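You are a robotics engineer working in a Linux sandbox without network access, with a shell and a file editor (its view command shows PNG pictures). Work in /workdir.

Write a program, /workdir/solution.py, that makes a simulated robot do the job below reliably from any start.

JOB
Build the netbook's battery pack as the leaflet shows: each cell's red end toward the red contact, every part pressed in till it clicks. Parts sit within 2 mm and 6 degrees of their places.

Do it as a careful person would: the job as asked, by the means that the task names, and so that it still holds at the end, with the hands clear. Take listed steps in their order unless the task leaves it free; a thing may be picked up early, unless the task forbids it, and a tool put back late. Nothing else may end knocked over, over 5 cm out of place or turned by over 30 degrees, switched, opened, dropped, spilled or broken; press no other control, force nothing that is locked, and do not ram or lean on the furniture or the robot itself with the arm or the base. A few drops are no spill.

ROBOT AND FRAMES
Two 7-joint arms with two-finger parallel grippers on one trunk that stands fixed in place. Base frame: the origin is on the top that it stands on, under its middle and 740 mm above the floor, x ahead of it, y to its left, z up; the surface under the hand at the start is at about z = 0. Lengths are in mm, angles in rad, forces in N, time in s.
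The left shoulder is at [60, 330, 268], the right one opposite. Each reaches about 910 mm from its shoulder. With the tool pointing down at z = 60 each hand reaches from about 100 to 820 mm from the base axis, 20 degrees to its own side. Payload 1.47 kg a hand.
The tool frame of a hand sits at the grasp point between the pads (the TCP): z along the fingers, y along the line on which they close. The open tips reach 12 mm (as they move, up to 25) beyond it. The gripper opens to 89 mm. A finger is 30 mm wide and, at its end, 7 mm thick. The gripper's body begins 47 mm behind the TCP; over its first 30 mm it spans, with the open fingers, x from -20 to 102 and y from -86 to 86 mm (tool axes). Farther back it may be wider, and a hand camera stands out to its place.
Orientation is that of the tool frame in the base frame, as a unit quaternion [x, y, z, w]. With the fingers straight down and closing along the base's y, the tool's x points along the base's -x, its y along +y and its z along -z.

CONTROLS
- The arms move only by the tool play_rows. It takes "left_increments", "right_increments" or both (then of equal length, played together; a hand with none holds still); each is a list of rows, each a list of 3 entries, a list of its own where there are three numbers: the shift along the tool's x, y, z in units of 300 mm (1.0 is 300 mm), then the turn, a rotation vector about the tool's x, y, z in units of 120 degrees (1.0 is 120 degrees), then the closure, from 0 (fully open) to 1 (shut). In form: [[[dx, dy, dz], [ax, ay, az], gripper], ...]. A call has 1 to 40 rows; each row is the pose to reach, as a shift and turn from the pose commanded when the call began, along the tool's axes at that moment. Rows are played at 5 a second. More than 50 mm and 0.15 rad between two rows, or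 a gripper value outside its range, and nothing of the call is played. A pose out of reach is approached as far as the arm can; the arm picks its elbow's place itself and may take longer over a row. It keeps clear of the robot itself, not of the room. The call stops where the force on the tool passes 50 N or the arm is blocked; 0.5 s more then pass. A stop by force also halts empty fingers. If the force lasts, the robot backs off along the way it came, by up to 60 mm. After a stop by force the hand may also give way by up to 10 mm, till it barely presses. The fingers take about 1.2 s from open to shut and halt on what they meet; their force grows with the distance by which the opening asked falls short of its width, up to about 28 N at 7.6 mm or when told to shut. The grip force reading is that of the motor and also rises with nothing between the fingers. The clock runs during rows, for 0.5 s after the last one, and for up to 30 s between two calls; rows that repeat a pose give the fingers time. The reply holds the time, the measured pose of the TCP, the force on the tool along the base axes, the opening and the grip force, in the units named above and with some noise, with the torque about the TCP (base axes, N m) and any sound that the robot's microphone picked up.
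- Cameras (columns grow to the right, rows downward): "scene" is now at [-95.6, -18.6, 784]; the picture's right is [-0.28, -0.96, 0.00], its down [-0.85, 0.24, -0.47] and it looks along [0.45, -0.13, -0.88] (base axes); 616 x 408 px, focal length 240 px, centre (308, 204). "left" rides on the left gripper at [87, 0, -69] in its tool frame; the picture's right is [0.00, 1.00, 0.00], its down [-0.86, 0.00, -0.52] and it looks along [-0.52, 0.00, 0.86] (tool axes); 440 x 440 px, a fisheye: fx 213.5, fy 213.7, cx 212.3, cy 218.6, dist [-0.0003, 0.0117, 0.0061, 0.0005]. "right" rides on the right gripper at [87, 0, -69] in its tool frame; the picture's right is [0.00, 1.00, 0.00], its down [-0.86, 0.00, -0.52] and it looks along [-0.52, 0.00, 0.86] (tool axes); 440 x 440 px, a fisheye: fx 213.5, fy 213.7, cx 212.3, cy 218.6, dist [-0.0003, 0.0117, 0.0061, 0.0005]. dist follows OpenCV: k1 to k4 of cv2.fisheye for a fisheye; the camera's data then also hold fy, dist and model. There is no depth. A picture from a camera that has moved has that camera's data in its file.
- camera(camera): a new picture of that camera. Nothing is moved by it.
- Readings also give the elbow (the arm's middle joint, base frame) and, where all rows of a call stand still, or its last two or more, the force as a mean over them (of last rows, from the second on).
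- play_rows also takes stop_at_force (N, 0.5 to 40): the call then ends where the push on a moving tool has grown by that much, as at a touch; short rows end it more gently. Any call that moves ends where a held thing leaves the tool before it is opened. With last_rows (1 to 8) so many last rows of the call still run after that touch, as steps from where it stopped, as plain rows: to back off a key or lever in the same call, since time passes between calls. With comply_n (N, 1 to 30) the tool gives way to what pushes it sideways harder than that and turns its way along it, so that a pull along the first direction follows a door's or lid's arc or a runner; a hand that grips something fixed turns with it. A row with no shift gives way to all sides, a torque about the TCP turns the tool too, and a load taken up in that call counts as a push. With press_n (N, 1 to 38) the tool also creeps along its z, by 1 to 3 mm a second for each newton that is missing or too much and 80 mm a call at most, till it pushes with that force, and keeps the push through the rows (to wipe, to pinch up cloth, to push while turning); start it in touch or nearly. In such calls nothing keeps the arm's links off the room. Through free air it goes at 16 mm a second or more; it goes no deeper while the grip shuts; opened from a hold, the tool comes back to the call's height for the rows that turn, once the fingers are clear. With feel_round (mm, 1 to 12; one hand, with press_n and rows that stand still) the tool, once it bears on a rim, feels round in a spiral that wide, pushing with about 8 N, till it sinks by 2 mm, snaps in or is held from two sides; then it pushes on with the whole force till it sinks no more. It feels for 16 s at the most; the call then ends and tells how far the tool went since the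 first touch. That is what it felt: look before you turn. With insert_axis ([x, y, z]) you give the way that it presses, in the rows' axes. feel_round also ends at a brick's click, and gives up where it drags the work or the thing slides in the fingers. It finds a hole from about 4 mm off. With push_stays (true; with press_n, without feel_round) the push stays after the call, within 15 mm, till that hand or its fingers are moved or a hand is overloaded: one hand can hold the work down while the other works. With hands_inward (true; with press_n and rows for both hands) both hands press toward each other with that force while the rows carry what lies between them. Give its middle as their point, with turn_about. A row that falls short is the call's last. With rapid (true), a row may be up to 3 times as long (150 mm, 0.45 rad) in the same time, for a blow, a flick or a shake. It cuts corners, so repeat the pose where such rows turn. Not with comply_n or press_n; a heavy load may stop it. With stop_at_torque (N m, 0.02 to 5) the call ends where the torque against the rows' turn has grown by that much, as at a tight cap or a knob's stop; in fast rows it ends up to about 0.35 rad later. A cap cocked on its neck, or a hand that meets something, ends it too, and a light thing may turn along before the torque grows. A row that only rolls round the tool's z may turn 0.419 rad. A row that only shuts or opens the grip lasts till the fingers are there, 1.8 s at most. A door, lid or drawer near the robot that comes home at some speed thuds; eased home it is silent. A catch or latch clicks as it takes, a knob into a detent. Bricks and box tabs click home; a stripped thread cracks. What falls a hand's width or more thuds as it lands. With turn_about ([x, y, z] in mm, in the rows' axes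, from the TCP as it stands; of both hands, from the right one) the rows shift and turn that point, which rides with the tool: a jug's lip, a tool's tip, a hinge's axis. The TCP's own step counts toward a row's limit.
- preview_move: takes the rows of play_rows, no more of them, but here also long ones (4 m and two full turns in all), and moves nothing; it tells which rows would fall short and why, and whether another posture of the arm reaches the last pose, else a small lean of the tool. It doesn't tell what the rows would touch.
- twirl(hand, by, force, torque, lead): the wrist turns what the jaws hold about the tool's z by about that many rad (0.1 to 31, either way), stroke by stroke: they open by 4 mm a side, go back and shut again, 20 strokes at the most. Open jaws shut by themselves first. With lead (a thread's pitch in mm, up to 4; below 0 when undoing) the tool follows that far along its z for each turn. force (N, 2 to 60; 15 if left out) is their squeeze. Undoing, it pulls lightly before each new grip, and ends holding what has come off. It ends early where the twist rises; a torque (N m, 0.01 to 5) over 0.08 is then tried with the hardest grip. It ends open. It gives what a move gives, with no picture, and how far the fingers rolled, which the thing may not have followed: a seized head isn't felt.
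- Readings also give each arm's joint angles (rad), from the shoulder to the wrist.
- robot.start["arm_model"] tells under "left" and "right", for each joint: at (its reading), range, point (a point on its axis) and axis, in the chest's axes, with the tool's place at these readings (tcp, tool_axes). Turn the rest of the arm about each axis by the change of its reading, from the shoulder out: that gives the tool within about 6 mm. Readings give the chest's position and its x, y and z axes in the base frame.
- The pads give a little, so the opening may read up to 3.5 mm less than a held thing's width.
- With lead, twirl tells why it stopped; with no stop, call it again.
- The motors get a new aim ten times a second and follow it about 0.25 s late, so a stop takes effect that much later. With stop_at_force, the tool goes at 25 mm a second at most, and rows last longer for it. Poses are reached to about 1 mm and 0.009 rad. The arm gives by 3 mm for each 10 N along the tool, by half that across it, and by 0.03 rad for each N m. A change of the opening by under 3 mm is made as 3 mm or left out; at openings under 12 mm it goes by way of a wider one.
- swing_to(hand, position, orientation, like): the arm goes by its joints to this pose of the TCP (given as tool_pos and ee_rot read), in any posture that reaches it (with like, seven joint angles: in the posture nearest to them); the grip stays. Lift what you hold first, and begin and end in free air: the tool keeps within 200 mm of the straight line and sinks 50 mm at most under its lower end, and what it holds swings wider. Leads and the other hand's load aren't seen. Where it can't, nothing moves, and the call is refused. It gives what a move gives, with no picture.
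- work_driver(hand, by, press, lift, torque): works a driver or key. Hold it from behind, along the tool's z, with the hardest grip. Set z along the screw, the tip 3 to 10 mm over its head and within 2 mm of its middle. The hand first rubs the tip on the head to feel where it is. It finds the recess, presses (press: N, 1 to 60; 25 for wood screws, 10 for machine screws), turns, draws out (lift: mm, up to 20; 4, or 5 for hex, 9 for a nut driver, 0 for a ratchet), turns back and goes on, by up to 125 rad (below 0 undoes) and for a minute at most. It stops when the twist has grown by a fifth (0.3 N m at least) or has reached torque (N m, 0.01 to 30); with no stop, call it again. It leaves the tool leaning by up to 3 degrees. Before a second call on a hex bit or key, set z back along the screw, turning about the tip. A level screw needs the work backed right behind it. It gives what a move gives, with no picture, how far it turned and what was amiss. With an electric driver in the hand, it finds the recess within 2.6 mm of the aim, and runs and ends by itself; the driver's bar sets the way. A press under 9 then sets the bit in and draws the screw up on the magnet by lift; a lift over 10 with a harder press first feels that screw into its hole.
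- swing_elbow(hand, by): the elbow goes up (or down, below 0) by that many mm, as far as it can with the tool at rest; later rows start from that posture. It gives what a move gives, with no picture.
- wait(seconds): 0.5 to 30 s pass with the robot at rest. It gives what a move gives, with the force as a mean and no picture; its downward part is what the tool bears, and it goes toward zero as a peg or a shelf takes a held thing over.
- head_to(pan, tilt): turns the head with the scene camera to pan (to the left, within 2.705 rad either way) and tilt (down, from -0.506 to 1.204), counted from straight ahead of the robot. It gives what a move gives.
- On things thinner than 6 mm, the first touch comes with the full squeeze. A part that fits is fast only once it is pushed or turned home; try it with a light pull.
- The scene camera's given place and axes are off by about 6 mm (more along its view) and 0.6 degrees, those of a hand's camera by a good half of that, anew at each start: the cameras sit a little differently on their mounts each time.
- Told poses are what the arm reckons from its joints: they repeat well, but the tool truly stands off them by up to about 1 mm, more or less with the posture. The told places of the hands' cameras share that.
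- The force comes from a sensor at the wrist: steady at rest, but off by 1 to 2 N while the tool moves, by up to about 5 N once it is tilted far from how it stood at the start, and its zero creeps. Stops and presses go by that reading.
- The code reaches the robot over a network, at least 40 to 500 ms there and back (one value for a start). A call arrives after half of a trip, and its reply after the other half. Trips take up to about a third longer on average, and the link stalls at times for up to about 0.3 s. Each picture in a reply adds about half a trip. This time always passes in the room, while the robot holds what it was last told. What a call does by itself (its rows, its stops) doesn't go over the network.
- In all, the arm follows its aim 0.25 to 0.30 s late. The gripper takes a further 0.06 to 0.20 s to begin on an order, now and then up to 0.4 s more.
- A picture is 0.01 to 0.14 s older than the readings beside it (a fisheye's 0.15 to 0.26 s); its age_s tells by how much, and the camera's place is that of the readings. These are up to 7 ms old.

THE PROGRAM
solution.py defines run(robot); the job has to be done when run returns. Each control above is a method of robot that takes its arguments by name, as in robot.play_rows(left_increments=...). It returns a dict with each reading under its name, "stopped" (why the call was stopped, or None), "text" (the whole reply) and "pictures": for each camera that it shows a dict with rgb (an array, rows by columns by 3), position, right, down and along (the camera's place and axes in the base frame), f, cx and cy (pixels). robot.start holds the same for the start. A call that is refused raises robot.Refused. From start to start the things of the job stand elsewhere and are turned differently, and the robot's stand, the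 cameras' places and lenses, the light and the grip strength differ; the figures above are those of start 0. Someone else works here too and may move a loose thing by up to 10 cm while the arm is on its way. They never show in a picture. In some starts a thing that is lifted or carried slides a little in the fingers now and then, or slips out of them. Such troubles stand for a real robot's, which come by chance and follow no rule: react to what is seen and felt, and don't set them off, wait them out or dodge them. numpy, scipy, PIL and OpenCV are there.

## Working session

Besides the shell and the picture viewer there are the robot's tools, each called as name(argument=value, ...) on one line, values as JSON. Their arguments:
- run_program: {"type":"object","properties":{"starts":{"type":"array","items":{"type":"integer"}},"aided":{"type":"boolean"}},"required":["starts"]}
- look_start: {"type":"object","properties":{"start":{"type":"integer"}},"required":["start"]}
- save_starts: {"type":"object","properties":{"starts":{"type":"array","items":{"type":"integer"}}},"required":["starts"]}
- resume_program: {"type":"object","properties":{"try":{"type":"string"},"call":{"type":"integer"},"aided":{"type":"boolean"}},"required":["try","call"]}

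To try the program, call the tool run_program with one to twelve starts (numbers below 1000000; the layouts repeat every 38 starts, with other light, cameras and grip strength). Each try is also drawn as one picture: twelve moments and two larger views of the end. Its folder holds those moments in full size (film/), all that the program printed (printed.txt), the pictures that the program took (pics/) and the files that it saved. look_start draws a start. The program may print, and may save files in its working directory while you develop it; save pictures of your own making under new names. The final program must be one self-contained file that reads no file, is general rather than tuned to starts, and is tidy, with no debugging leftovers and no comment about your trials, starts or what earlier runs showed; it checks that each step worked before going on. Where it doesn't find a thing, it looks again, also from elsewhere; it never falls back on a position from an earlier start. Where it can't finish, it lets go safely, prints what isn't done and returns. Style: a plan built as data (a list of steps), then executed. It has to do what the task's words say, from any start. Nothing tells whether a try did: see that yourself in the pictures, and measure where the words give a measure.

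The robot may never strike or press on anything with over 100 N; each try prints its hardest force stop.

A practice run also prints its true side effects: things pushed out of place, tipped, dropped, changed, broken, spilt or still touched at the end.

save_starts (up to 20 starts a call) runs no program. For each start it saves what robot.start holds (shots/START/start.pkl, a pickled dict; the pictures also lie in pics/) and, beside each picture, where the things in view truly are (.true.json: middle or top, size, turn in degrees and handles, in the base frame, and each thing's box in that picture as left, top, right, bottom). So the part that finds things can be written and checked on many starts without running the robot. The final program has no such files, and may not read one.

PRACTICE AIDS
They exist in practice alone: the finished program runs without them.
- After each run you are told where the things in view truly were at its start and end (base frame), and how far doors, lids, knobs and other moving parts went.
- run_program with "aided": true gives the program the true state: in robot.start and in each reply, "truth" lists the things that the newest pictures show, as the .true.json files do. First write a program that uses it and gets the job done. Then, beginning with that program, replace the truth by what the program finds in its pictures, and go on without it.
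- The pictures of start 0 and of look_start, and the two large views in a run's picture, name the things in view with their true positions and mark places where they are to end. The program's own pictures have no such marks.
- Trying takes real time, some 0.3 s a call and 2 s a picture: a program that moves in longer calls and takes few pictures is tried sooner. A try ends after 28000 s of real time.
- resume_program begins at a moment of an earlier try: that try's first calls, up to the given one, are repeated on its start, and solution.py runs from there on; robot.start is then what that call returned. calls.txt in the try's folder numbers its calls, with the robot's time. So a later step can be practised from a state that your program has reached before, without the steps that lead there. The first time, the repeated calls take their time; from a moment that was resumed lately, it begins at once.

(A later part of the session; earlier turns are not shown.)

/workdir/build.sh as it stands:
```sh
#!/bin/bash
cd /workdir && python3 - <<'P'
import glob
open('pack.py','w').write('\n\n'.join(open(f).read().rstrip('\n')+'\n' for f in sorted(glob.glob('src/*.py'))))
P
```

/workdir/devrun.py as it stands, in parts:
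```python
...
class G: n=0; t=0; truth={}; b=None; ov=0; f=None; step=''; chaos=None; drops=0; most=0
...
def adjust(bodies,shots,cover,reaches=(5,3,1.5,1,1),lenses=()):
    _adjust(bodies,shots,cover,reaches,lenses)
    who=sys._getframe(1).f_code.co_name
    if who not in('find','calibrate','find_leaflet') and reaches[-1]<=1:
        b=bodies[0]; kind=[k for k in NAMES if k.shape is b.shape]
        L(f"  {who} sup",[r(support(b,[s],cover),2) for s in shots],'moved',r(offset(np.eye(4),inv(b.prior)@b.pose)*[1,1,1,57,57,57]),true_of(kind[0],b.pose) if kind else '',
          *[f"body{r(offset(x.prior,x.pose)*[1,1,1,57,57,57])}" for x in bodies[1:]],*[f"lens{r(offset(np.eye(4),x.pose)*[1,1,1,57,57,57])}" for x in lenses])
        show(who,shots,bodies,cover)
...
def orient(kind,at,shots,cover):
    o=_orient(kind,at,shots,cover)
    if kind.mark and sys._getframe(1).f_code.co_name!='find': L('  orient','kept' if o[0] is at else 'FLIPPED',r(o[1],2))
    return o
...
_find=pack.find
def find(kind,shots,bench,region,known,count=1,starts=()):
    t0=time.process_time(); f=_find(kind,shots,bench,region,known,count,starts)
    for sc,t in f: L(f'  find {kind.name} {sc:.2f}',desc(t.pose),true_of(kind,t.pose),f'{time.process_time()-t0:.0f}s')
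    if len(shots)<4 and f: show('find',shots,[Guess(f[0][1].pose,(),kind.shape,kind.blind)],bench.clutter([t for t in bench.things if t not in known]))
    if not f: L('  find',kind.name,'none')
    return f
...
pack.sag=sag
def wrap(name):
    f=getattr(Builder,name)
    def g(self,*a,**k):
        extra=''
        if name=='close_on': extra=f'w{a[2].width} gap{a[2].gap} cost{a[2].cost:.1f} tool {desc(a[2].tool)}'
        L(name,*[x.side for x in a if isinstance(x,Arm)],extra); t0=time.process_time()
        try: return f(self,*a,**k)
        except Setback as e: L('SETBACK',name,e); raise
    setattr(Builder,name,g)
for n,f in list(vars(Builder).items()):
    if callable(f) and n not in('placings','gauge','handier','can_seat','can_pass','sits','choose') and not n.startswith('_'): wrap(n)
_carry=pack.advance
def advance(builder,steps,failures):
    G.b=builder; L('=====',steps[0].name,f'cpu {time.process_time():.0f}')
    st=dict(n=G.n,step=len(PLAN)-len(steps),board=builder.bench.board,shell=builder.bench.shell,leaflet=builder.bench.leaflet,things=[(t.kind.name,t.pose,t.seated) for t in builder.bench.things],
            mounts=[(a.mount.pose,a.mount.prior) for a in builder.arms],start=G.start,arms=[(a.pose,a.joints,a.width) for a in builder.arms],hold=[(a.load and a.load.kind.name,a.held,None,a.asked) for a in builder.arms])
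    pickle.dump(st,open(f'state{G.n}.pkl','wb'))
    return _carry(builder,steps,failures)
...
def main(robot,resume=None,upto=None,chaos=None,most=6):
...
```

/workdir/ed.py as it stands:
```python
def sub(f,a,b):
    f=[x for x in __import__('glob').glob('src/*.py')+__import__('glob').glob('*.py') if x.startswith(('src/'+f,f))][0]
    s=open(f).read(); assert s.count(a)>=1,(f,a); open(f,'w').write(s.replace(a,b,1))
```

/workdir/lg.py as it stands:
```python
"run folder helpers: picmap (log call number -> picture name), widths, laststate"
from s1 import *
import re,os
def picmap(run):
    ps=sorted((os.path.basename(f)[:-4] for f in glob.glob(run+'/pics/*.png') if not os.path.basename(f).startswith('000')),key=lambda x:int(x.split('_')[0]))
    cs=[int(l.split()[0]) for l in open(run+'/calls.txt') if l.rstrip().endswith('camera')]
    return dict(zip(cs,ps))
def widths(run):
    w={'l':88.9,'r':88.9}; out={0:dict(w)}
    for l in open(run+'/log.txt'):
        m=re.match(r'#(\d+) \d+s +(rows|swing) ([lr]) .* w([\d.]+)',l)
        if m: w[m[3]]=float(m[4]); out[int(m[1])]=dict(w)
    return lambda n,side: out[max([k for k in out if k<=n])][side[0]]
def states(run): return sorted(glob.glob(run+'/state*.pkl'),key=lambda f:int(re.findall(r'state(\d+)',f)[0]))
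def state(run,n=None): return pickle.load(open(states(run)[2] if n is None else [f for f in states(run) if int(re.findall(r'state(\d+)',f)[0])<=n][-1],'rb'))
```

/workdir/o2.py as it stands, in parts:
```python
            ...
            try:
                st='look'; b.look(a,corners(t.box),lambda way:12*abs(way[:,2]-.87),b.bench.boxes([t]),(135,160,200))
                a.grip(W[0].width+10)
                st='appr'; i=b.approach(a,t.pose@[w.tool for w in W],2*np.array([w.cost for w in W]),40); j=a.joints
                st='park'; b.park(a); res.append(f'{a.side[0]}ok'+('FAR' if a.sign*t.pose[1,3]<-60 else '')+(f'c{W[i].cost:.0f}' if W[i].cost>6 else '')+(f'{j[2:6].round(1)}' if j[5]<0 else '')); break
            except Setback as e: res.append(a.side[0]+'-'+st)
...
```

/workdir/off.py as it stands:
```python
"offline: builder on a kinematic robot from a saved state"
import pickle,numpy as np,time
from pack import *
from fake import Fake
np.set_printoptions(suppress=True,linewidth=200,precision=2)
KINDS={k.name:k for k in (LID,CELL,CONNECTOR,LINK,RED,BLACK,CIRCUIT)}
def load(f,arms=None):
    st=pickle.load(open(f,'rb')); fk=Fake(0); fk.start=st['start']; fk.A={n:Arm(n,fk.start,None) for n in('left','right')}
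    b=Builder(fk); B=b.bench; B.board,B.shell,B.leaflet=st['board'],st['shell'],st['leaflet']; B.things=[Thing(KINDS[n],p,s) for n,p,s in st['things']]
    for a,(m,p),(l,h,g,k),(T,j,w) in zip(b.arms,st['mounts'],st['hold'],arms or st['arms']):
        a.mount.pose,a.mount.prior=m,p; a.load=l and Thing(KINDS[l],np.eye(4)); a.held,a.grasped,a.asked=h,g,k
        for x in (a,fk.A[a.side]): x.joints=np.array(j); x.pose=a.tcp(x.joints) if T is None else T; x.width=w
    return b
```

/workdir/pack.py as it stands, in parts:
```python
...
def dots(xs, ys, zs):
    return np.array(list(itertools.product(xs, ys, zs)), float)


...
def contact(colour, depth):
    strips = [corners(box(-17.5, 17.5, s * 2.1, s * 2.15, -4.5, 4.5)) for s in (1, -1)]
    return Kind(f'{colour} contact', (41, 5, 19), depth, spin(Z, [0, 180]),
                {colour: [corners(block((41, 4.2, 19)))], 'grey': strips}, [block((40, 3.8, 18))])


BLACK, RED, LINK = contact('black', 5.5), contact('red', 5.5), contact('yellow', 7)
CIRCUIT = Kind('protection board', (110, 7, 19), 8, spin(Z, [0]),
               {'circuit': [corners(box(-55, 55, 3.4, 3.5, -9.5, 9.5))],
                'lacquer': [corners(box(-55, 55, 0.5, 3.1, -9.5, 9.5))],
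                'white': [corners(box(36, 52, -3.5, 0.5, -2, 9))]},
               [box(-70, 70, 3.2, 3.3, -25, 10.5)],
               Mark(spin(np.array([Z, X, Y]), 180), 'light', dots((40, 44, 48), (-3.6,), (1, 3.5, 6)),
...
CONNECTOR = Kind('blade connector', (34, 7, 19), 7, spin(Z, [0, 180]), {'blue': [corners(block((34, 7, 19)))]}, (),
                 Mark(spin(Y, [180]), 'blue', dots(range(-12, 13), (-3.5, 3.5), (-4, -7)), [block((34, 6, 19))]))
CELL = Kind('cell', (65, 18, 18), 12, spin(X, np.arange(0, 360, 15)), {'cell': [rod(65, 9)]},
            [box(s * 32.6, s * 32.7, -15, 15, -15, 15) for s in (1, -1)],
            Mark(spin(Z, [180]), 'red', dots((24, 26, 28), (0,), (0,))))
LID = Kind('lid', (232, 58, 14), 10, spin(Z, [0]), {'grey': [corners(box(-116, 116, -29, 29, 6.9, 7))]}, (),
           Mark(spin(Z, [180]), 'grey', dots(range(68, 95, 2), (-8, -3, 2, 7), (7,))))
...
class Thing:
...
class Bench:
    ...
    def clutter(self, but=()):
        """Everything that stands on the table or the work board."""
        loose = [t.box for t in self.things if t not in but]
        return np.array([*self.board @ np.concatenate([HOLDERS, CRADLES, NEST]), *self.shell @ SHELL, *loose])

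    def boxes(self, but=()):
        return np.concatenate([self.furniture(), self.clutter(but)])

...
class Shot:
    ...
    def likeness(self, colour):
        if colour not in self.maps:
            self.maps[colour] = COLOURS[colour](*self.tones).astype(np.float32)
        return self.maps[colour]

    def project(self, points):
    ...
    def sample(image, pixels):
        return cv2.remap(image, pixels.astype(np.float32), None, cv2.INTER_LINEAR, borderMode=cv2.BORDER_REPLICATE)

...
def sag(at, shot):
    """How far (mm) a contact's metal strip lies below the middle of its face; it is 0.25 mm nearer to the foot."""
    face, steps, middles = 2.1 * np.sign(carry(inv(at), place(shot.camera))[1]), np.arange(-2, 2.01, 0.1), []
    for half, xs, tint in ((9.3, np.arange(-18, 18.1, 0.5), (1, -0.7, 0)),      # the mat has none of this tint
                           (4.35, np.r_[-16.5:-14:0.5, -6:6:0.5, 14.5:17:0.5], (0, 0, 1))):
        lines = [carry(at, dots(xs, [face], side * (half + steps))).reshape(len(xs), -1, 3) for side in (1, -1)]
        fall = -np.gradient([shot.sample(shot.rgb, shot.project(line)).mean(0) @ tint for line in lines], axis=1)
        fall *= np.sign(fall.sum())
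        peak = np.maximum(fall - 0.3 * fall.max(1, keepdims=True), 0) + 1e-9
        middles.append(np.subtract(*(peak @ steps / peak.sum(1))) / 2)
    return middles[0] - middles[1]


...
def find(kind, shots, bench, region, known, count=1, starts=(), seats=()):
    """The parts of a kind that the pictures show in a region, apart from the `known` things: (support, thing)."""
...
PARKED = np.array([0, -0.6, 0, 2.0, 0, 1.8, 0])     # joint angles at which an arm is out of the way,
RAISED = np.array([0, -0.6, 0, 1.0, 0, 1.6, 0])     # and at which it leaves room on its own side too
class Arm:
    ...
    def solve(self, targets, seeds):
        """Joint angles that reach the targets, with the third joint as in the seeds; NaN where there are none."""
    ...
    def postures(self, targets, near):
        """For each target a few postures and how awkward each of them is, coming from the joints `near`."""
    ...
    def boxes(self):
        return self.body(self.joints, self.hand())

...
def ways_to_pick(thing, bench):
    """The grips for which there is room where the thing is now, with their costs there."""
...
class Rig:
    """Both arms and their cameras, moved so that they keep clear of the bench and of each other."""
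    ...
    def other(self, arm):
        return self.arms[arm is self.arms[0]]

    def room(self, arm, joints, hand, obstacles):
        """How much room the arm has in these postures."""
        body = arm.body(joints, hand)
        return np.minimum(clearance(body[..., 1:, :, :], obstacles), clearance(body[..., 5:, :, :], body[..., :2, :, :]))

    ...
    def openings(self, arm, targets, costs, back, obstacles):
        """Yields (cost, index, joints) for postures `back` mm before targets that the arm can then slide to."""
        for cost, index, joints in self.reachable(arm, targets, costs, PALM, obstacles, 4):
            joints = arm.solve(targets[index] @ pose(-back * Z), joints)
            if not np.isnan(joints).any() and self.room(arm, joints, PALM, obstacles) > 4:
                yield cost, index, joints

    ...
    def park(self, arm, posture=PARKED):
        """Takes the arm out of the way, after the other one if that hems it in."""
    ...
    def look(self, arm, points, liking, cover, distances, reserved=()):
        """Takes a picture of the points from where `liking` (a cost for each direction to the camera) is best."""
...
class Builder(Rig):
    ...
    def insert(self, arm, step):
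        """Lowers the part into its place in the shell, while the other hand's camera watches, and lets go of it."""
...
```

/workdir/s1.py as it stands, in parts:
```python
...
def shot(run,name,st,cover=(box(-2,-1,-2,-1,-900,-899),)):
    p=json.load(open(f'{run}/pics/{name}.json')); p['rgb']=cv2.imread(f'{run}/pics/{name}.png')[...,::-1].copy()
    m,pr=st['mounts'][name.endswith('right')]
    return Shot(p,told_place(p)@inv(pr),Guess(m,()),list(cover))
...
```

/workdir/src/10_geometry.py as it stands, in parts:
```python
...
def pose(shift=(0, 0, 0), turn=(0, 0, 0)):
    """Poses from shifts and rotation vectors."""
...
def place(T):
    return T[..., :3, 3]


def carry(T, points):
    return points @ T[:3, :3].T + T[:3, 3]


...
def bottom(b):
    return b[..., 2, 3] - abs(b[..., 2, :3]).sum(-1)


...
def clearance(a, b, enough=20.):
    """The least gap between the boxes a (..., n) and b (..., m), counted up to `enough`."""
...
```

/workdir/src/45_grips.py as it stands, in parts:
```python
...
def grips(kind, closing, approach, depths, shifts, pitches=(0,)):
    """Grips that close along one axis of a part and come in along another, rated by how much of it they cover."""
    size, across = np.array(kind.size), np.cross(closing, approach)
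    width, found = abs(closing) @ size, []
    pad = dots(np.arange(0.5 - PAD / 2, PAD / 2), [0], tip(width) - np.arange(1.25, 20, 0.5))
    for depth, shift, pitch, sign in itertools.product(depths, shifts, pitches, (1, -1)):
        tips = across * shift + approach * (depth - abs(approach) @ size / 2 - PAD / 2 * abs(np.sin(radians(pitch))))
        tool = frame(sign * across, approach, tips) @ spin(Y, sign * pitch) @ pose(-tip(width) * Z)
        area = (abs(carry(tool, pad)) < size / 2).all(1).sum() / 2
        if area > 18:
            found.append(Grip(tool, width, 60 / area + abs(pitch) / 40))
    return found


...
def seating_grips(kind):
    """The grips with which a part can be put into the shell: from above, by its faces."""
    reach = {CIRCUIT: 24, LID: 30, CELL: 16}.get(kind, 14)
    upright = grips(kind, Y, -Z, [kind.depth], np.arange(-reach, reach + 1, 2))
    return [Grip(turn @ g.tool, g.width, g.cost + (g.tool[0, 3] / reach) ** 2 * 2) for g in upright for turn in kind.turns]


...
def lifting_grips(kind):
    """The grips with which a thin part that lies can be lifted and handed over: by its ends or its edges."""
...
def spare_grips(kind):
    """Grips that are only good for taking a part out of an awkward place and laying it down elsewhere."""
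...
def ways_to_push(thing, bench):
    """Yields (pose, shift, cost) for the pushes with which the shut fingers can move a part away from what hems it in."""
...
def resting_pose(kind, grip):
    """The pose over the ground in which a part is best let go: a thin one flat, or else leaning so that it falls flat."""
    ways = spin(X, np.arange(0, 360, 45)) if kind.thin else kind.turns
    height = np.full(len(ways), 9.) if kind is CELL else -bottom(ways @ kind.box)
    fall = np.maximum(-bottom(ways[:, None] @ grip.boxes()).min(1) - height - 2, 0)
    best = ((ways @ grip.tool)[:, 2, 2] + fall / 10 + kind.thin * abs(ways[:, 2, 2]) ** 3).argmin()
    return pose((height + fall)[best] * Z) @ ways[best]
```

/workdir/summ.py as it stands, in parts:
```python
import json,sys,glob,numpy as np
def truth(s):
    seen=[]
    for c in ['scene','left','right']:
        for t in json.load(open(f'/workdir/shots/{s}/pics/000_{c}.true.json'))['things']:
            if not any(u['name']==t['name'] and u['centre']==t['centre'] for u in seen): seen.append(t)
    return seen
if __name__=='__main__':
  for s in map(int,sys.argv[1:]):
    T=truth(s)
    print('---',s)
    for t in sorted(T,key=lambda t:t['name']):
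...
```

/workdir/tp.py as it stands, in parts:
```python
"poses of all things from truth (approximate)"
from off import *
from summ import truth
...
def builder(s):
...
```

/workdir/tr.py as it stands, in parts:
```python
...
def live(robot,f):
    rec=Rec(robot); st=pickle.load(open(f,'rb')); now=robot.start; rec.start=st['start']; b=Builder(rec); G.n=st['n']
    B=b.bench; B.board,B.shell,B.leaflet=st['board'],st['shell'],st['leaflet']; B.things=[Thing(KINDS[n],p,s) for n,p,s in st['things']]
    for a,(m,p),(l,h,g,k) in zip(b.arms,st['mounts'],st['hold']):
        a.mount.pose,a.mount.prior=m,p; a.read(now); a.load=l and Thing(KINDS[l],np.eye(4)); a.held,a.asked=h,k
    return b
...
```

```bash
cd /workdir && cat s9.py | head -30; cat s1.py | head -30
```

```text
from vd import *
from scipy.ndimage import gaussian_filter1d
import s7
D=s7.D
lab=[np.sign(np.median([s7.meas(x,T,'Y')[0] for x in sh[2:]])) for s,n,T,sh,c in D]
steps=np.arange(-2,2.01,.05); PR=[]
for (s,name,T,sh,cover),l in zip(D,lab):
    for j,x in enumerate(sh):
        eye=carry(inv(T),place(x.camera)); up=np.sign(eye[1])
        if abs(eye[2])>0.17*abs(eye[1]): continue
        f=lambda xs,y,h:[x.sample(np.float32(x.picture['rgb']),x.project(carry(T,dots(xs,[y*up],q*l*(h+steps)).reshape(len(xs),-1,3)))).mean(0) for q in(1,-1)]
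        PR.append((name,s,j,np.array(f(np.arange(-18,18.1,.5),2,9.3)),np.array(f(np.r_[-16.5:-14:.5,-6:6:.5,14.5:17:.5],2.2,4.35))))
Yv=np.array([.299,.587,.114])
def mid(p,ch,thr):
    g=-gaussian_filter1d(p@ch,2,order=1,axis=1)*20*(abs(steps)<1.2); k=np.maximum(g-thr*g.max(1,keepdims=True),0)+1e-9
    z=k@steps/k.sum(1); return (z[0]-z[1])/2,g.max(1).min()
R,G,B=np.eye(3)
if __name__=='__main__':
 for nb,cb in(('Y',Yv),('R',R),('R-.3G',R-.3*G),('R-.6G',R-.6*G),('RB',(R+B)/2)):
  for ns,cs in(('Y',Yv),('B',B),('BG',(B+G)/2)):
   for thr in(.3,.6,.85):
    o=''
    for col in('bla','red','yel'):
        A=np.array([(mid(s,cs,thr)[0]-mid(b,cb,thr)[0]) for n,_,_,b,s in PR if n[:3]==col]); o+=f' | {col} {A.mean():.2f} sd{A.std():.2f} min{A.min():5.2f}'
    print(f'{nb:6}{ns:3}{thr:4}',o)
from vd import *
import json
def shot(run,name,st,cover=(box(-2,-1,-2,-1,-900,-899),)):
    p=json.load(open(f'{run}/pics/{name}.json')); p['rgb']=cv2.imread(f'{run}/pics/{name}.png')[...,::-1].copy()
    m,pr=st['mounts'][name.endswith('right')]
    return Shot(p,told_place(p)@inv(pr),Guess(m,()),list(cover))
def rect(s,T,y,k=8):
    P=np.stack(np.meshgrid(np.arange(-26,26,1/k),y,np.arange(-14,14,1/k),indexing='ij'),-1)[:,0]
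    return s.sample(s.rgb,s.project(carry(T,P))).transpose(1,0,2)[::-1]
if __name__=='__main__':
    run='runs/020_start2'; st=pickle.load(open(run+'/state256.pkl','rb'))
    T=frame((-0.97,0.25,0),(0.25,0.97,0),(415.2,147.1,14.7)); S=[shot(run,n,st) for n in('279_left','282_left','286_left')]
    g=Guess(T,(2,2,2,3,3,3),BLACK.shape); adjust([g],S,(),(2,1,1)); print(g.pose)
    up=np.sign(g.pose[2,1]); ims=[]
    for s in S:
        print(carry(inv(g.pose),place(s.camera)))
        for w,h in ((17,4.5),):
            m=Guess(g.pose,(2,.01,2,.01,1,.01),{'grey':[corners(box(-w,w,up*2,up*2.05,-h,h))]}); adjust([m],[s],(),(2,1,1)); print('strip',carry(inv(g.pose),place(m.pose)))
            P,N=s.outline(m,'grey',()); miss,clear,_=s.edges('grey',P,N,1.5); L=carry(inv(m.pose),P); print([round(float(np.median(miss[q])),2) for q in (L[:,2]>h-.1,L[:,2]<-h+.1,L[:,0]>w-.1,L[:,0]<-w+.1)])
        ims.append(rect(s,g.pose,up*2))
    im=np.hstack(ims).clip(0,255).astype(np.uint8).copy()
    for z in(9.5,0,-9.5): cv2.line(im,(0,int((14-z)*8)),(2000,int((14-z)*8)),(255,0,0),1)
    cv2.imwrite('/tmp/a.png',im[...,::-1])
```

```bash
cd /workdir && export OMP_NUM_THREADS=1 OPENBLAS_NUM_THREADS=1 && cat > /tmp/p.py <<'E'
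import sys; sys.path.insert(0,'/workdir')
from vd import *
import s7
for s,name,T,sh,cover in s7.D:
    o=[]
    for x in sh:
        eye=carry(inv(T),place(x.camera)); up=np.sign(eye[1])
        if abs(eye[2])>0.25*abs(eye[1]): continue
        x.maps={}
        P=carry(T,dots(np.arange(-18,18.1,1),[2.1*up],(-12,12)))
        v=x.sample(x.likeness('green'),x.project(P)[None])[0]
        o.append(f'{v.mean():.2f}/{sag(T,x):+.2f}')
    print(s,name[:3],int(T[2,3]),*o[:4],end=' | ')
E
python3 /tmp/p.py | fold -w 220
```

```text
Traceback (most recent call last):
  File "/tmp/p.py", line 11, in <module>
    v=x.sample(x.likeness('green'),x.project(P)[None])[0]
               ~~~~~~~~~~^^^^^^^^^
  File "/workdir/pack.py", line 326, in likeness
    self.maps[colour] = COLOURS[colour](*self.tones).astype(np.float32)
                        ~~~~~~~~~~~~~~~^^^^^^^^^^^^^
TypeError: pack.<lambda>() argument after * must be an iterable, not NoneType
```

```bash
cd /workdir && export OMP_NUM_THREADS=1 OPENBLAS_NUM_THREADS=1 && sed -i 's/x.maps={}/x=Shot(x.picture,x.told,x.mount,x.cover)/' /tmp/p.py && python3 /tmp/p.py | fold -w 220
```

```text
40 yel 15 1.00/-0.14 1.00/-0.12 1.00/-0.29 1.00/-0.29 | 40 yel 15 0.92/+0.12 0.93/+0.22 0.80/+0.31 0.91/+0.25 | 40 red 15 1.00/+0.18 1.00/+0.23 1.00/+0.17 1.00/+0.18 | 40 bla 14 0.92/+0.20 0.92/+0.18 0.93/+0.21 0.93/+0.2
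1 | 41 yel 15 1.00/+0.23 1.00/+0.21 1.00/+0.29 1.00/+0.18 | 41 yel 3 0.00/+0.25 0.00/+0.20 0.00/+0.29 0.00/+0.32 | 41 red 15 1.00/+0.21 1.00/+0.22 1.00/+0.23 1.00/+0.25 | 41 bla 14 1.00/-0.34 1.00/-0.28 1.00/-0.33 1.00/-
0.26 | 42 yel 15 1.00/+0.34 0.92/+0.39 0.95/+0.22 0.99/+0.22 | 42 yel 15 0.91/+0.21 0.91/+0.21 0.88/+0.25 0.91/+0.19 | 42 red 14 0.77/+0.30 0.91/+0.19 0.79/+0.23 0.82/+0.17 | 42 bla 13 1.00/-0.14 1.00/-0.22 1.00/-0.23 1.
00/-0.24 | 43 yel 15 0.86/+0.22 0.87/+0.27 0.86/+0.23 0.86/+0.22 | 43 yel 15 0.99/+0.23 1.00/+0.24 0.96/+0.23 0.99/+0.23 | 43 red 15 1.00/-0.15 1.00/-0.17 1.00/-0.29 1.00/-0.25 | 43 bla 14 1.00/+0.35 1.00/+0.19 1.00/+0.1
6 1.00/+0.15 | 44 yel 15 1.00/-0.11 1.00/-0.22 1.00/-0.23 1.00/-0.16 | 44 yel 14 0.94/+0.22 0.96/+0.24 0.89/+0.24 0.92/+0.20 | 44 red 14 1.00/-0.23 1.00/-0.20 1.00/-0.23 1.00/-0.25 | 44 bla 14 1.00/-0.14 1.00/-0.21 1.00/
-0.20 1.00/-0.17 | 46 yel 15 1.00/-0.25 1.00/-0.27 1.00/-0.16 1.00/-0.27 | 46 yel 11 0.36/-0.30 0.39/-0.29 0.38/-0.28 0.43/-0.33 | 46 red 15 0.85/+0.18 0.88/+0.21 0.83/+0.21 0.84/+0.20 | 46 bla 14 1.00/-0.25 1.00/-0.30 1
.00/-0.26 1.00/-0.20 | 49 yel 15 1.00/-0.29 1.00/-0.28 1.00/-0.24 1.00/-0.22 | 49 yel 15 0.97/+0.25 1.00/+0.15 1.00/+0.22 1.00/+0.21 | 49 red 15 1.00/+0.27 1.00/+0.23 1.00/+0.27 1.00/+0.24 | 49 bla 14 0.49/-0.25 0.48/-0.
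35 0.50/-0.61 0.50/-0.32 | 51 yel 15 0.91/+0.11 1.00/+0.21 0.97/+0.16 0.97/+0.17 | 51 yel 11 0.39/-0.38 0.42/-0.24 0.41/-0.21 0.46/-0.34 | 51 red 10 0.15/+0.03 0.14/+0.15 0.19/+0.14 0.08/+0.17 | 51 bla 14 1.00/-0.31 1.00
/-0.26 1.00/-0.29 1.00/-0.29 | 57 yel 15 0.70/-0.02 0.61/-0.25 0.61/-0.26 0.53/-0.22 | 57 yel 15 1.00/-0.39 1.00/-0.25 1.00/-0.24 1.00/-0.22 | 57 red 11 0.33/+0.20 0.29/+0.14 0.32/+0.18 0.31/+0.19 | 57 bla 14 1.00/+0.24 
1.00/+0.17 1.00/+0.23 1.00/+0.18 | 
```

```bash
cd /workdir && export OMP_NUM_THREADS=1 OPENBLAS_NUM_THREADS=1 && cat > /tmp/e.py <<'E'
import sys; sys.path.insert(0,'/workdir')
from ed import sub
sub('30','''    """How far (mm) a contact's metal strip lies below the middle of its face; it is 0.25 mm nearer to the foot."""
    face, steps, middles = 2.1 * np.sign(carry(inv(at), place(shot.camera))[1]), np.arange(-2, 2.01, 0.1), []
''','''    """How far (mm) a contact's metal strip lies below the middle of its face; it is 0.25 mm nearer to the foot.

    It is 0 where this cannot be told, for want of the green mat on both sides of the contact."""
    face, steps, middles = 2.1 * np.sign(carry(inv(at), place(shot.camera))[1]), np.arange(-2, 2.01, 0.1), []
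    beside = carry(at, dots(range(-18, 19), [face], (-12, 12)))
    if shot.sample(shot.likeness('green'), shot.project(beside)[None]).mean() < 0.75:
        return 0.
''')
sub('devrun','''def find(kind,shots,bench,region,known,count=1,starts=()):
    t0=time.process_time(); f=_find(kind,shots,bench,region,known,count,starts)
''','''def find(kind,shots,bench,region,known,count=1,starts=(),seats=()):
    pickle.dump(dict(kind=kind.name,shots=[s.n for s in shots],board=bench.board,shell=bench.shell,leaflet=bench.leaflet,things=[(t.kind.name,t.pose,t.seated,t in known) for t in bench.things],
        mounts={s.n:(s.mount.pose,s.wobble.pose) for s in shots},region=region,count=count,starts=starts,seats=seats,truth=G.truth),open(f'find{G.n}_{kind.name[:3]}.pkl','wb'))
    t0=time.process_time(); f=_find(kind,shots,bench,region,known,count,starts,seats)
''')
sub('devrun','''def wrap(name):''','''_shoot=Rig.shoot
def shoot(self,arm):
    s=_shoot(self,arm); s.n=G.n
    pickle.dump(dict(n=G.n,side=arm.side,told=s.told,cover=s.cover,mount=s.mount.pose,held=[(a.load.kind.name,a.pose@a.held) for a in self.arms if a.load]),open('shots.pkl','ab')); return s
Rig.shoot=shoot
def wrap(name):''')
sub('devrun',"sys._getframe(1).f_code.co_name!='find'","sys._getframe(1).f_code.co_name!='fit'")
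sub('devrun',"not in('find','calibrate'","not in('fit','calibrate'")
sub('devrun',"'sits','choose')","'sits','choose','whim')")
sub('devrun',"things=[(t.kind.name,t.pose,t.seated) for t in builder.bench.things],\n            mounts","things=[(t.kind.name,t.pose,t.seated,t.doubtful) for t in builder.bench.things],setbacks=builder.setbacks,\n            mounts")
sub('devrun',"hold=[(a.load and a.load.kind.name,a.held,None,a.asked)","hold=[(a.load and a.load.kind.name,a.held,a.load and a.load.doubtful,a.asked)")
sub('devrun',"B.things=[Thing(KINDS[n],p,s) for n,p,s in st['things']]","B.things=[Thing(KINDS[n],*p) for n,*p in st['things']]; self.setbacks=st.get('setbacks',0)")
sub('devrun',"a.load=l and Thing(KINDS[l],np.eye(4)); a.held,a.grasped,a.asked=h,g,k","a.load=l and Thing(KINDS[l],np.eye(4),False,bool(g)); a.held,a.asked=h,k")
sub('off.py',"B.things=[Thing(KINDS[n],p,s) for n,p,s in st['things']]","B.things=[Thing(KINDS[n],*p) for n,*p in st['things']]")
sub('tr.py',"B.things=[Thing(KINDS[n],p,s) for n,p,s in st['things']]","B.things=[Thing(KINDS[n],*p) for n,*p in st['things']]")
sub('o2.py',"                st='look'; b.look(","                st='raise'; b.park(b.other(a),RAISED if a.sign*t.pose[1,3]<-120 else PARKED)\n                st='look'; b.look(")
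sub('o2.py',"(f'{j[2:6].round(1)}' if j[5]<0 else '')","(f'{j[2:6].round(1)}' if j[5]<0.45 else '')")
E
python3 /tmp/e.py && ./build.sh && (time python3 o2.py $(seq 0 2 37) > /tmp/o2a.txt 2>&1 & python3 o2.py $(seq 1 2 37) > /tmp/o2b.txt 2>&1; wait); sort -n /tmp/o2a.txt /tmp/o2b.txt
```

```text
0  red [333, 157]:lokc6 blad[127, 38]:lokc8
1  cell[400, -201]:lokFAR
2  blac[416, 148]:NOWAY yell[417, 248]:NOWAY cell[175, -166]:rokc7 cell[227, -402]:lokFAR
3  cell[183, -213]:lokFAR
4  cell[208, -371]:lokFAR
5  red [299, 294]:rokFAR cell[192, -350]:lokFAR
7  cell[215, -368]:lokFAR
8  blac[322, 56]:lokc7 yell[496, 230]*:rokFAR cell[132, -65]:lokFAR blad[185, 100]*:rokFAR
9  red [288, 286]:rokFAR cell[401, -159]:lokFAR cell[218, -303]:lokFAR
10  yell[420, 53]:lokc8 yell[415, 301]*:lokc7 cell[167, -327]:lokFAR blad[200, 189]:rokFAR
11  cell[260, -235]:lokFAR
12  yell[450, 30]*:lokc9 cell[116, -223]:rokc8
13  yell[497, 171]*:rokFAR cell[399, -365]:rokc7 cell[202, -322]:lokFAR cell[207, -235]:lokFAR
14  cell[203, -298]:lokFAR
16  blad[141, 263]:lokc11
19  cell[410, -225]:rok[0.  2.7 0.5 0.4]
20  blad[196, 192]:rokFAR
21  cell[230, -325]:lokFAR
22  blad[116, 127]:rokFAR
23  cell[158, -258]:rokc8
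24  blac[365, 205]:lokc6 red [293, 356]:lokc7
25  red [279, 352]:rokFAR cell[189, -215]:lokFAR
26  blad[200, 233]:rokFAR
27  cell[500, -224]:r-appr,lokFAR blad[194, 164]:rokFAR
29  cell[323, -263]:lokFAR
30  cell[397, -223]:lokFAR cell[164, -293]:rokc10
31  cell[246, -76]:lokFAR cell[184, 201]:rokFAR
33  blac[390, 103]:lokc6 cell[198, -289]:lokFAR
34  cell[158, -310]:rokc11
35  cell[355, -441]:rokc7 cell[144, -195]:lokFAR cell[45, -184]:lokFAR blad[116, -16]:rokc9
36  cell[227, -368]:lokFAR
37  cell[209, -339]:lokFAR
real	8m23.504s
user	7m43.182s
sys	0m30.325s
```

```bash
cd /workdir && export OMP_NUM_THREADS=1 OPENBLAS_NUM_THREADS=1 && cat > /tmp/p.py <<'E'
import sys; sys.path.insert(0,'/workdir')
from tp import *
b=builder(2)
for t in b.bench.things:
    if t.kind in (BLACK,LINK):
        print(t.kind.name,place(inv(b.bench.board)@t.pose),t.pose[:3,0],len(ways_to_pick(t,b.bench)), clearance(t.box[None],b.bench.clutter([t])))
for s,xy in ((9,(401,-159)),(13,(497,171)),(5,(299,294)),(29,(323,-263)),(27,(500,-224))):
    b=builder(s); t=min(b.bench.things,key=lambda t:norm(place(t.pose)[:2]-xy))
    for a in b.arms[::-1]: b.park(a)
    ways=ways_to_pick(t,b.bench); T=t.pose@np.array([w.tool for w in ways]); c=np.array([2*w.cost for w in ways])
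    for a in b.arms:
        ob=np.concatenate([b.bench.boxes(), b.other(a).boxes()[:1]])
        r=next(b.openings(a,T,c,40,ob),None)
        print(s,a.side,len(ways),round(c.min(),1),round(norm(place(t.pose)-a.shoulder)/40,1),r and (round(r[0],1),round(c[r[1]],1),r[2].round(1)))
print(b.arms[0].limits.T)
E
python3 /tmp/p.py
```

```text
black contact [ 76.  193.   14.5] [ 0.96 -0.28  0.  ] 0 1.817448094337486
yellow contact [ 18.  182.   14.5] [0.36 0.93 0.  ] 292 16.12735718667259
yellow contact [ 77.  293.   14.5] [ 0.95 -0.31  0.  ] 0 1.2301147105096177
9 left 2944 1.0 16.1 (np.float64(1.4), np.float64(1.0), array([ 1. ,  0.5,  0. ,  1.9, -0.4,  0.7, -0.3]))
9 right 2944 1.0 11.4 (np.float64(15.0), np.float64(14.7), array([0.4, 0.2, 0. , 2.3, 0.1, 0.9, 0.3]))
13 left 532 6.0 13.3 (np.float64(16.5), np.float64(13.2), array([-0.2,  0.1,  0.6,  2.6, -2.2,  0.4,  2.5]))
13 right 532 6.0 17.8 (np.float64(6.6), np.float64(6.0), array([ 1. ,  0.7,  0. ,  1.7, -0.7,  0.6,  1.5]))
5 left 266 5.0 8.7 (np.float64(21.4), np.float64(19.5), array([ 0.1, -0.3,  0. ,  2.8,  0.1,  0.9,  0.1]))
5 right 266 5.0 17.9 (np.float64(5.4), np.float64(5.0), array([1.2, 0.8, 0. , 1.2, 0. , 1.1, 1.1]))
29 left 1577 0.9 17.4 (np.float64(1.4), np.float64(0.9), array([ 1.2,  0.6,  0. ,  1.6, -0.3,  0.8, -0.3]))
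29 right 1577 0.9 9.2 (np.float64(13.3), np.float64(9.2), array([ 1.3, -1. , -1.2,  2.9, -1.1,  1.1, -0.4]))
27 left 6029 2.9 18.8 (np.float64(3.4), np.float64(2.9), array([ 1. ,  0.9,  0. ,  1.3, -0.3,  0.9, -0.4]))
27 right 6029 2.9 13.0 (np.float64(5.0), np.float64(2.9), array([-1. ,  0.3,  1.2,  2.5, -0.8,  0.4, -0.7]))
[[-1.9  -1.87 -2.9   0.1  -2.9   0.3  -2.9 ]
 [ 1.9   1.91  2.9   3.01  2.9   2.96  2.9 ]]
```

```bash
cd /workdir && export OMP_NUM_THREADS=1 OPENBLAS_NUM_THREADS=1 && grep -h "close_on" runs/023_start2/log.txt runs/023_start40/log.txt | head -24 | cut -c1-150; cat > /tmp/p.py <<'E'
import sys; sys.path.insert(0,'/workdir')
from tp import *
for s,xy in ((9,(401,-159)),):
    b=builder(s); t=min(b.bench.things,key=lambda t:norm(place(t.pose)[:2]-xy))
    for a in b.arms[::-1]: b.park(a)
    ways=ways_to_pick(t,b.bench); T=t.pose@np.array([w.tool for w in ways]); c=np.array([2*w.cost for w in ways])
    a=b.arms[1]; ob=np.concatenate([b.bench.boxes(), b.other(a).boxes()[:1]])
    o=np.argsort(c)[:2]; J,aw=a.postures(T[o],a.joints)
    for i in range(2):
        print(T[o[i]][:3,:].round(2).ravel(), clearance(T[o[i]]@PALM,ob))
        for j,w in zip(J[i],aw[i]):
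            if np.isfinite(w): print(j,round(w,1),b.room(a,j,PALM,ob), a.solve(T[o[i]]@pose(-40*Z),j))
E
python3 /tmp/p.py
```

```text
#60 126s close_on left w19.0 gap5 cost2.2 tool [36.0, 23.2, 0.0] x[1.0, 0.0, 0.0] z[0.0, -1.0, 0.0]
#74 147s close_on right w7.0 gap5.0 cost0.9 tool [0.0, 0.0, 27.6] x[1.0, 0.0, 0.0] z[0.0, 0.0, -1.0]
#117 213s close_on right w34.0 gap5 cost3.9 tool [0.0, 23.8, 9.0] x[0.0, 0.0, -1.0] z[0.0, -1.0, 0.0]
#140 246s close_on right w34.0 gap5 cost3.1 tool [0.0, 21.6, 0.0] x[0.0, 0.0, -1.0] z[0.0, -1.0, 0.0]
#154 265s close_on left w7.0 gap5.0 cost1.4 tool [0.0, 0.0, 27.6] x[-1.0, 0.0, 0.0] z[0.0, 0.0, -1.0]
#238 408s close_on left w41.0 gap5 cost7.5 tool [0.0, 26.2, -0.1] x[0.0, 0.5, 0.87] z[0.0, -0.87, 0.5]
#250 427s close_on right w5.0 gap5.0 cost0.5 tool [0.0, 0.0, 29.5] x[-1.0, 0.0, 0.0] z[0.0, 0.0, -1.0]
#290 494s close_on left w41.0 gap5 cost3.8 tool [0.0, 24.2, 9.0] x[0.0, 0.0, -1.0] z[0.0, -1.0, 0.0]
#303 514s close_on right w5.0 gap5.0 cost0.5 tool [0.0, 0.0, 29.5] x[1.0, -0.0, 0.0] z[0.0, 0.0, -1.0]
#349 590s close_on left w41.0 gap5 cost2.5 tool [0.0, 22.0, -6.0] x[0.0, 0.0, -1.0] z[0.0, -1.0, 0.0]
#361 609s close_on right w5.0 gap5.0 cost0.5 tool [0.0, 0.0, 29.5] x[1.0, 0.0, 0.0] z[0.0, 0.0, -1.0]
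#431 736s close_on right w41.0 gap1.5 cost5.4 tool [0.0, 22.0, -6.0] x[0.0, 0.0, -1.0] z[0.0, -1.0, 0.0]
#434 741s SETBACK close_on the fingers met something beside the yellow contact
#460 786s close_on right w41.0 gap5 cost8.2 tool [0.0, 26.2, -0.1] x[0.0, -0.5, -0.87] z[0.0, -0.87, 0.5]
#473 805s close_on left w5.0 gap5.0 cost0.5 tool [0.0, 0.0, 29.5] x[-1.0, 0.0, 0.0] z[0.0, 0.0, -1.0]
#575 972s close_on right w41.0 gap1.5 cost4.8 tool [0.0, 22.0, -6.0] x[0.0, 0.0, -1.0] z[0.0, -1.0, 0.0]
#579 978s SETBACK close_on the fingers met something beside the yellow contact
#603 1019s close_on left w41.0 gap1.5 cost4.8 tool [0.0, 23.0, -6.0] x[0.0, 0.0, -1.0] z[0.0, -1.0, 0.0]
#606 1024s SETBACK close_on the fingers met something beside the yellow contact
#60 121s close_on left w19.0 gap5 cost2.1 tool [36.0, 22.2, 0.0] x[1.0, 0.0, 0.0] z[0.0, -1.0, 0.0]
#74 141s close_on right w7.0 gap5.0 cost0.6 tool [0.0, 0.0, 27.6] x[1.0, 0.0, 0.0] z[0.0, 0.0, -1.0]
#115 198s close_on right w34.0 gap5 cost3.8 tool [0.0, 23.8, 9.0] x[0.0, 0.0, -1.0] z[0.0, -1.0, 0.0]
#131 218s close_on left w7.0 gap5.0 cost1.4 tool [0.0, 0.0, 27.6] x[1.0, -0.0, 0.0] z[0.0, 0.0, -1.0]
#187 289s close_on left w41.0 gap5 cost7.1 tool [0.0, 26.2, -0.1] x[0.0, 0.5, 0.87] z[0.0, -0.87, 0.5]
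[  -0.     -0.97    0.26  395.2    -1.      0.     -0.   -159.      0.     -0.26   -0.97   42.64] 20.0
[   0.      0.97    0.26  395.2     1.     -0.     -0.   -159.      0.      0.26   -0.97   42.64] 20.0
```

```bash
cd /workdir && export OMP_NUM_THREADS=1 OPENBLAS_NUM_THREADS=1 && sed -i 's/if area > 18:/if area > 14:/' src/45_grips.py && ./build.sh && cat > o7.py <<'E'
"offline: the kinematics of the new skills"
from tp import *
import sys
s=int(sys.argv[1]); b=builder(s); B=b.bench
for a in b.arms[::-1]: b.park(a)
for t in B.things:
    if t.kind.thin:
        W=ways_to_pick(t,B); t0=time.time(); P=list(ways_to_push(t,B))
        print(t.kind.name,len(W),round(min([w.cost for w in W],default=0),1),'pushes',len(P),round(min([p[2] for p in P],default=0),1),f'{time.time()-t0:.1f}s')
for k in (BLACK,CIRCUIT,CONNECTOR,CELL,LID):
    seen={}
    for name,G in (('seat',seating_grips(k)),('lift',lifting_grips(k) if k.thin else []),('spare',spare_grips(k))):
        for g in G[::3]:
            R=resting_pose(k,g); tool=R@g.tool
            key=(name,round(abs(R[2,2]),1) if k.thin else 0,round(tool[2,2],1),round((R[2,3]+bottom(R@k.box)-R[2,3])/4)*4)
            seen[key]=seen.get(key,0)+1
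    print(k.name,{a:n for a,n in sorted(seen.items())})
E
python3 o7.py 2 2>&1 | sed 's/np.float64//g' | cut -c1-700
```

```text
black contact 31 6.6 pushes 10 1.5 0.2s
yellow contact 376 2.4 pushes 84 -7.3 0.2s
yellow contact 44 7.5 pushes 24 0.9 0.2s
red contact 338 3.0 pushes 108 -9.2 0.2s
protection board 397 2.1 pushes 50 -2.3 0.2s
blade connector 624 3.7 pushes 90 -9.2 0.2s
black contact {('lift', (0.0), (-1.0), 0): 85, ('lift', (0.0), (-0.9), 0): 4, ('seat', (0.7), (-0.7), 0): 20, ('spare', (0.0), (-1.0), 0): 63, ('spare', (0.0), (-0.9), 0): 18, ('spare', (0.0), (-0.7), 0): 10, ('spare', (0.0), (-0.7), 4): 6, ('spare', (0.7), (-1.0), 0): 49, ('spare', (0.7), (-1.0), 4): 3, ('spare', (0.7), (-0.9), 0): 29, ('spare', (0.7), (-0.9), 4): 7, ('spare', (0.7), (-0.7), 0): 44, ('spare', (0.7), (-0.7), 4): 30, ('spare', (0.7), (-0.6), 0): 18, ('spare', (0.7), (-0.6), 4): 19, ('spare', (0.7), (-0.5), 0): 5, ('spare', (0.7), (-0.5), 4): 6, ('spare', (1.0), (-1.0), 0): 40, ('spare', (1.0), (-0.9), 0): 18, ('spare', (1.0), (-0.7), 0): 36, ('spare', (1.0), (-0.7), 4): 10}
protection board {('lift', (0.0), (-1.0), 0): 292, ('lift', (0.0), (-0.9), 0): 100, ('seat', (0.7), (-0.7), 0): 17, ('spare', (0.0), (-1.0), 0): 84, ('spare', (0.0), (-0.9), 0): 56, ('spare', (0.0), (-0.7), 0): 28, ('spare', (0.0), (-0.7), 4): 28, ('spare', (0.7), (-0.7), 0): 28, ('spare', (0.7), (-0.7), 4): 28, ('spare', (0.7), (-0.6), 0): 20, ('spare', (0.7), (-0.6), 4): 18, ('spare', (0.7), (-0.5), 4): 8, ('spare', (1.0), (-1.0), 0): 28, ('spare', (1.0), (-0.9), 0): 18, ('spare', (1.0), (-0.7), 0): 38, ('spare', (1.0), (-0.7), 4): 10}
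blade connector {('lift', (0.0), (-1.0), 0): 93, ('lift', (0.0), (-0.9), 0): 13, ('seat', (0.7), (-0.7), 0): 20, ('spare', (0.0), (-1.0), 0): 143, ('spare', (0.0), (-0.9), 0): 63, ('spare', (0.0), (-0.7), 0): 34, ('spare', (0.0), (-0.7), 4): 21, ('spare', (0.7), (-1.0), 0): 66, ('spare', (0.7), (-1.0), 4): 4, ('spare', (0.7), (-0.9), 0): 30, ('spare', (0.7), (-0.9), 4): 6, ('spare', (0.7), (-0.7), 0): 50, ('spare', (0.7), (-0.7), 4): 34, ('spare', (0.7), (-0.6), 0): 12, ('spare', (0.7), (-0.6), 4): 18, ('spare', (0.7), (-0.5), 0): 4, ('spare', (0.7), (-0.5), 4): 8, ('spare', (1.0), (-1.0), 0): 34, ('spare', (1.0), (-0.9), 0): 19, ('spare', (1.0), (-0.7), 0): 35, ('spare', (1.0), (-0.7), 4): 
cell {('seat', 0, (-1.0), -4): 136, ('seat', 0, (-1.0), 0): 136, ('spare', 0, (-1.0), -4): 2160, ('spare', 0, (-1.0), 0): 912, ('spare', 0, (-0.9), -4): 336, ('spare', 0, (-0.9), 0): 336, ('spare', 0, (-0.7), -4): 280, ('spare', 0, (-0.7), 0): 336, ('spare', 0, (-0.7), 4): 56}
lid {('seat', 0, (-1.0), 0): 21, ('spare', 0, (-1.0), 0): 42, ('spare', 0, (-0.9), 0): 28, ('spare', 0, (-0.7), 0): 18, ('spare', 0, (-0.7), 4): 5, ('spare', 0, (-0.7), 8): 5}
```

```bash
cd /workdir
cat > wrap_plain.py <<'E'
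import sys; sys.path.insert(0,'/workdir')
import devrun
def run(robot): devrun.main(robot)
E
cat > solution.py <<'E'
import sys; sys.path.insert(0,'/workdir')
import devrun
def run(robot):
    odd=int(robot.start['pictures']['scene']['rgb'].sum())%2
    devrun.main(robot,chaos={'*':0.1,'protection board':0.25} if odd else None,most=3)
E
export OMP_NUM_THREADS=1 OPENBLAS_NUM_THREADS=1; cat g4.py | head -20; python3 -m pyflakes pack.py 2>&1 | head
```

```text
"offline locate test on recorded runs: run call kind"
from lg import *
import sys,pack,time
KINDS={k.name:k for k in (LID,CELL,CONNECTOR,LINK,RED,BLACK,CIRCUIT)}
def case(run,n):
    pm=picmap(run); st=state(run,n); W=widths(run)
    l=next(l for l in open(run+'/log.txt') if l.startswith(f'#{n} ') and ' find ' in l)
    m=re.match(r'#\d+ \d+s +find (.*?) [\d.]+ (\[.*?\]) .*err(\[.*?\]) true (.*)',l); kind=KINDS[m[1]]; true=np.array(eval(m[2]))-eval(m[3])
    cs=[c for c in pm if c<=n][-2:]; S=[shot(run,pm[c],st) for c in cs]
    for s,c in zip(S,cs): s.cover=s.told@gripper(W(c,pm[c].split('_')[1]))[:-1]
    B=Bench(); B.board,B.shell,B.leaflet=st['board'],st['shell'],st['leaflet']; B.things=[Thing(KINDS[a],p,s) for a,p,s in st['things']]
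    th=min(B.loose(kind),key=lambda t:norm(place(t.pose)-true))
    return S,B,th,true,m[4]
if __name__=='__main__':
    ims=[]
    for a in sys.argv[1:]:
        run,n=a.split(':'); S,B,th,true,txt=case('runs/'+run,int(n)); t0=time.time()
        f=find(th.kind,S,B,B.region(place(th.pose),120),[t for t in B.things if t is not th],starts=[th.pose])
        if not f: print(a,'none'); continue
        sc,t=f[0]; th.pose=t.pose; ways=ways_to_pick(th,B); w=min(ways,key=lambda w:w.cost,default=None)
python3.13: No module named pyflakes
```

```bash
cd /workdir && export OMP_NUM_THREADS=1 OPENBLAS_NUM_THREADS=1; tail -5 g4.py; for r in 106 88; do grep -n "slipped" -A22 runs/026_start$r/log.txt | grep -E "slipped|find" | cut -c1-190 | head -6; done; grep -h "find protection" runs/026_start{77,94,89,78}/log.txt | cut -c1-170 | head; cat c9.py | head -30
```

```text
        sc,t=f[0]; th.pose=t.pose; ways=ways_to_pick(th,B); w=min(ways,key=lambda w:w.cost,default=None)
        print(a,f'{sc:.2f} err',place(t.pose)-true,'x',t.pose[:3,0],'z',t.pose[:3,2],txt[:22],f'{time.time()-t0:.1f}s',len(ways),w and (w.width,w.gap,round(w.cost,1),place(w.tool),(t.pose@w.tool)[:3,2]))
        ims+=[overlay(s,[th.kind.guess(t.pose,())],B.clutter([th]),centre=place(t.pose),r=70,size=400) for s in S]
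    ims+=[0*ims[0]]*(-len(ims)%4)
    cv2.imwrite('/tmp/a.png',np.vstack([np.hstack(ims[i:i+4]) for i in range(0,len(ims),4)])[...,::-1])
262:#253 412s SETBACK present the red contact slipped out of the left hand
263:#253 412s SETBACK hand_over the red contact slipped out of the left hand
271-#261 425s   find red contact none
797:#723 1255s SETBACK insert the cell slipped out of the right hand
806-#732 1274s   find cell 0.32 [275.4, -92.8, 29.1] x[-0.0, -1.0, -0.02] z[-0.0, -0.02, 1.0] err[0.4, 3.2, 6.1] true yaw-90.0 tilt34 1s
#48 74s   find protection board 0.34 [323.6, 250.1, 24.3] x[0.03, -1.0, 0.0] z[-0.01, -0.0, 1.0] err[-1.4, 0.1, -0.7] true yaw-90.0 tilt0 12s
#54 110s   find protection board 0.38 [324.7, 250.4, 24.6] x[0.02, -1.0, 0.0] z[-0.03, 0.0, 1.0] err[-0.3, 0.4, -0.4] true yaw-90.0 tilt0 3s
#48 76s   find protection board 0.59 [299.8, 225.1, 16.2] x[0.22, 0.98, -0.0] z[0.98, -0.22, -0.0] err[-0.2, 0.1, 1.2] true yaw78.0 tilt90 12s
#54 112s   find protection board 0.65 [299.9, 224.9, 15.2] x[-0.22, -0.98, 0.01] z[-0.98, 0.22, -0.02] err[-0.1, -0.1, 0.2] true yaw78.0 tilt90 2s
#119 201s   find protection board 0.32 [305.3, -19.9, 15.9] x[-0.0, 1.0, -0.0] z[0.85, 0.0, 0.52] err[-1.7, 1.1, -8.1] true yaw90.0 tilt180 2s
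#166 276s   find protection board 0.22 [306.0, -22.1, 18.3] x[0.0, 1.0, -0.0] z[0.87, 0.0, 0.5] err[-1.0, -1.1, -5.7] true yaw90.0 tilt180 13s
#172 313s   find protection board 0.31 [417.3, -12.8, 7.5] x[0.0, 1.0, 0.01] z[0.93, 0.0, -0.37] err[110.3, 8.2, -16.5] true yaw90.0 tilt180 3s
#178 324s   find protection board 0.28 [297.2, -14.4, 15.3] x[0.03, 1.0, 0.03] z[0.97, -0.03, 0.25] err[-9.8, 6.6, -8.7] true yaw90.0 tilt180 2s
#184 333s   find protection board none
#231 409s   find protection board none
from vd import *
import sys,time,json
from summ import truth
S2=[0,1,48,50,51,16,18,25,28,70,33,73]
def pic(f):
    p=json.load(open(f)); p['rgb']=cv2.imread(f[:-5]+'.png')[...,::-1].copy(); return p
def load2(s):
    fs=sorted(glob.glob(f'runs/016_start{s}/pics/*.json')); mounts={k:Guess(CAMERA,(2.5,2.5,6,.35,.35,.35)) for k in('left','right')}; shots=[]
    for f in fs[3:]:
        p=pic(f); T=told_place(p)@inv(CAMERA); shots.append(Shot(p,T,mounts['left' if 'left' in f[-10:] else 'right'],T@gripper(89)[:-1]))
    bench=Bench(); bench.board,sup=calibrate(shots,find_board(pic(fs[2]))); bench.shell=bench.board@NEST_MIDDLE; bench.leaflet=find_leaflet(shots,bench.board)
    return bench,shots,truth(s%38),sup
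KINDS=[(LID,1,'battery lid'),(CELL,6,'lithium cell'),(CONNECTOR,1,'blade connector'),(LINK,2,'link contact'),(RED,1,'red contact'),(BLACK,1,'black contact'),(CIRCUIT,1,'protection board')]
if __name__=='__main__':
  for s in map(int,sys.argv[1:]):
    bench,shots,TT,sup=load2(s); B=bench.board; t0=time.time()
    region=bench.region(place(B),520); line=''
    for kind,n,name in KINDS:
        f=find(kind,shots,bench,region,list(bench.things),n)
        T=np.array([t['centre'] for t in TT if t['name']==name]+[[0,0,0]])
        bench.things+=[t for _,t in f[:n]]
        line+=' | '+name[:4]+' '+' '.join(f"{'(' if i>=n else ''}{sc*100:.0f}"+(f"/{e:.0f}" if (e:=norm(T-place(t.pose),axis=1).min())>2.5+(kind is CIRCUIT) and i<n else '') for i,(sc,t) in enumerate(f))
    print(s,f'{sup:.2f} {time.time()-t0:.0f}s',line,flush=True)
    pickle.dump([(t.kind.name,t.pose) for t in bench.things],open(f'/tmp/found{s}.pkl','wb'))
```

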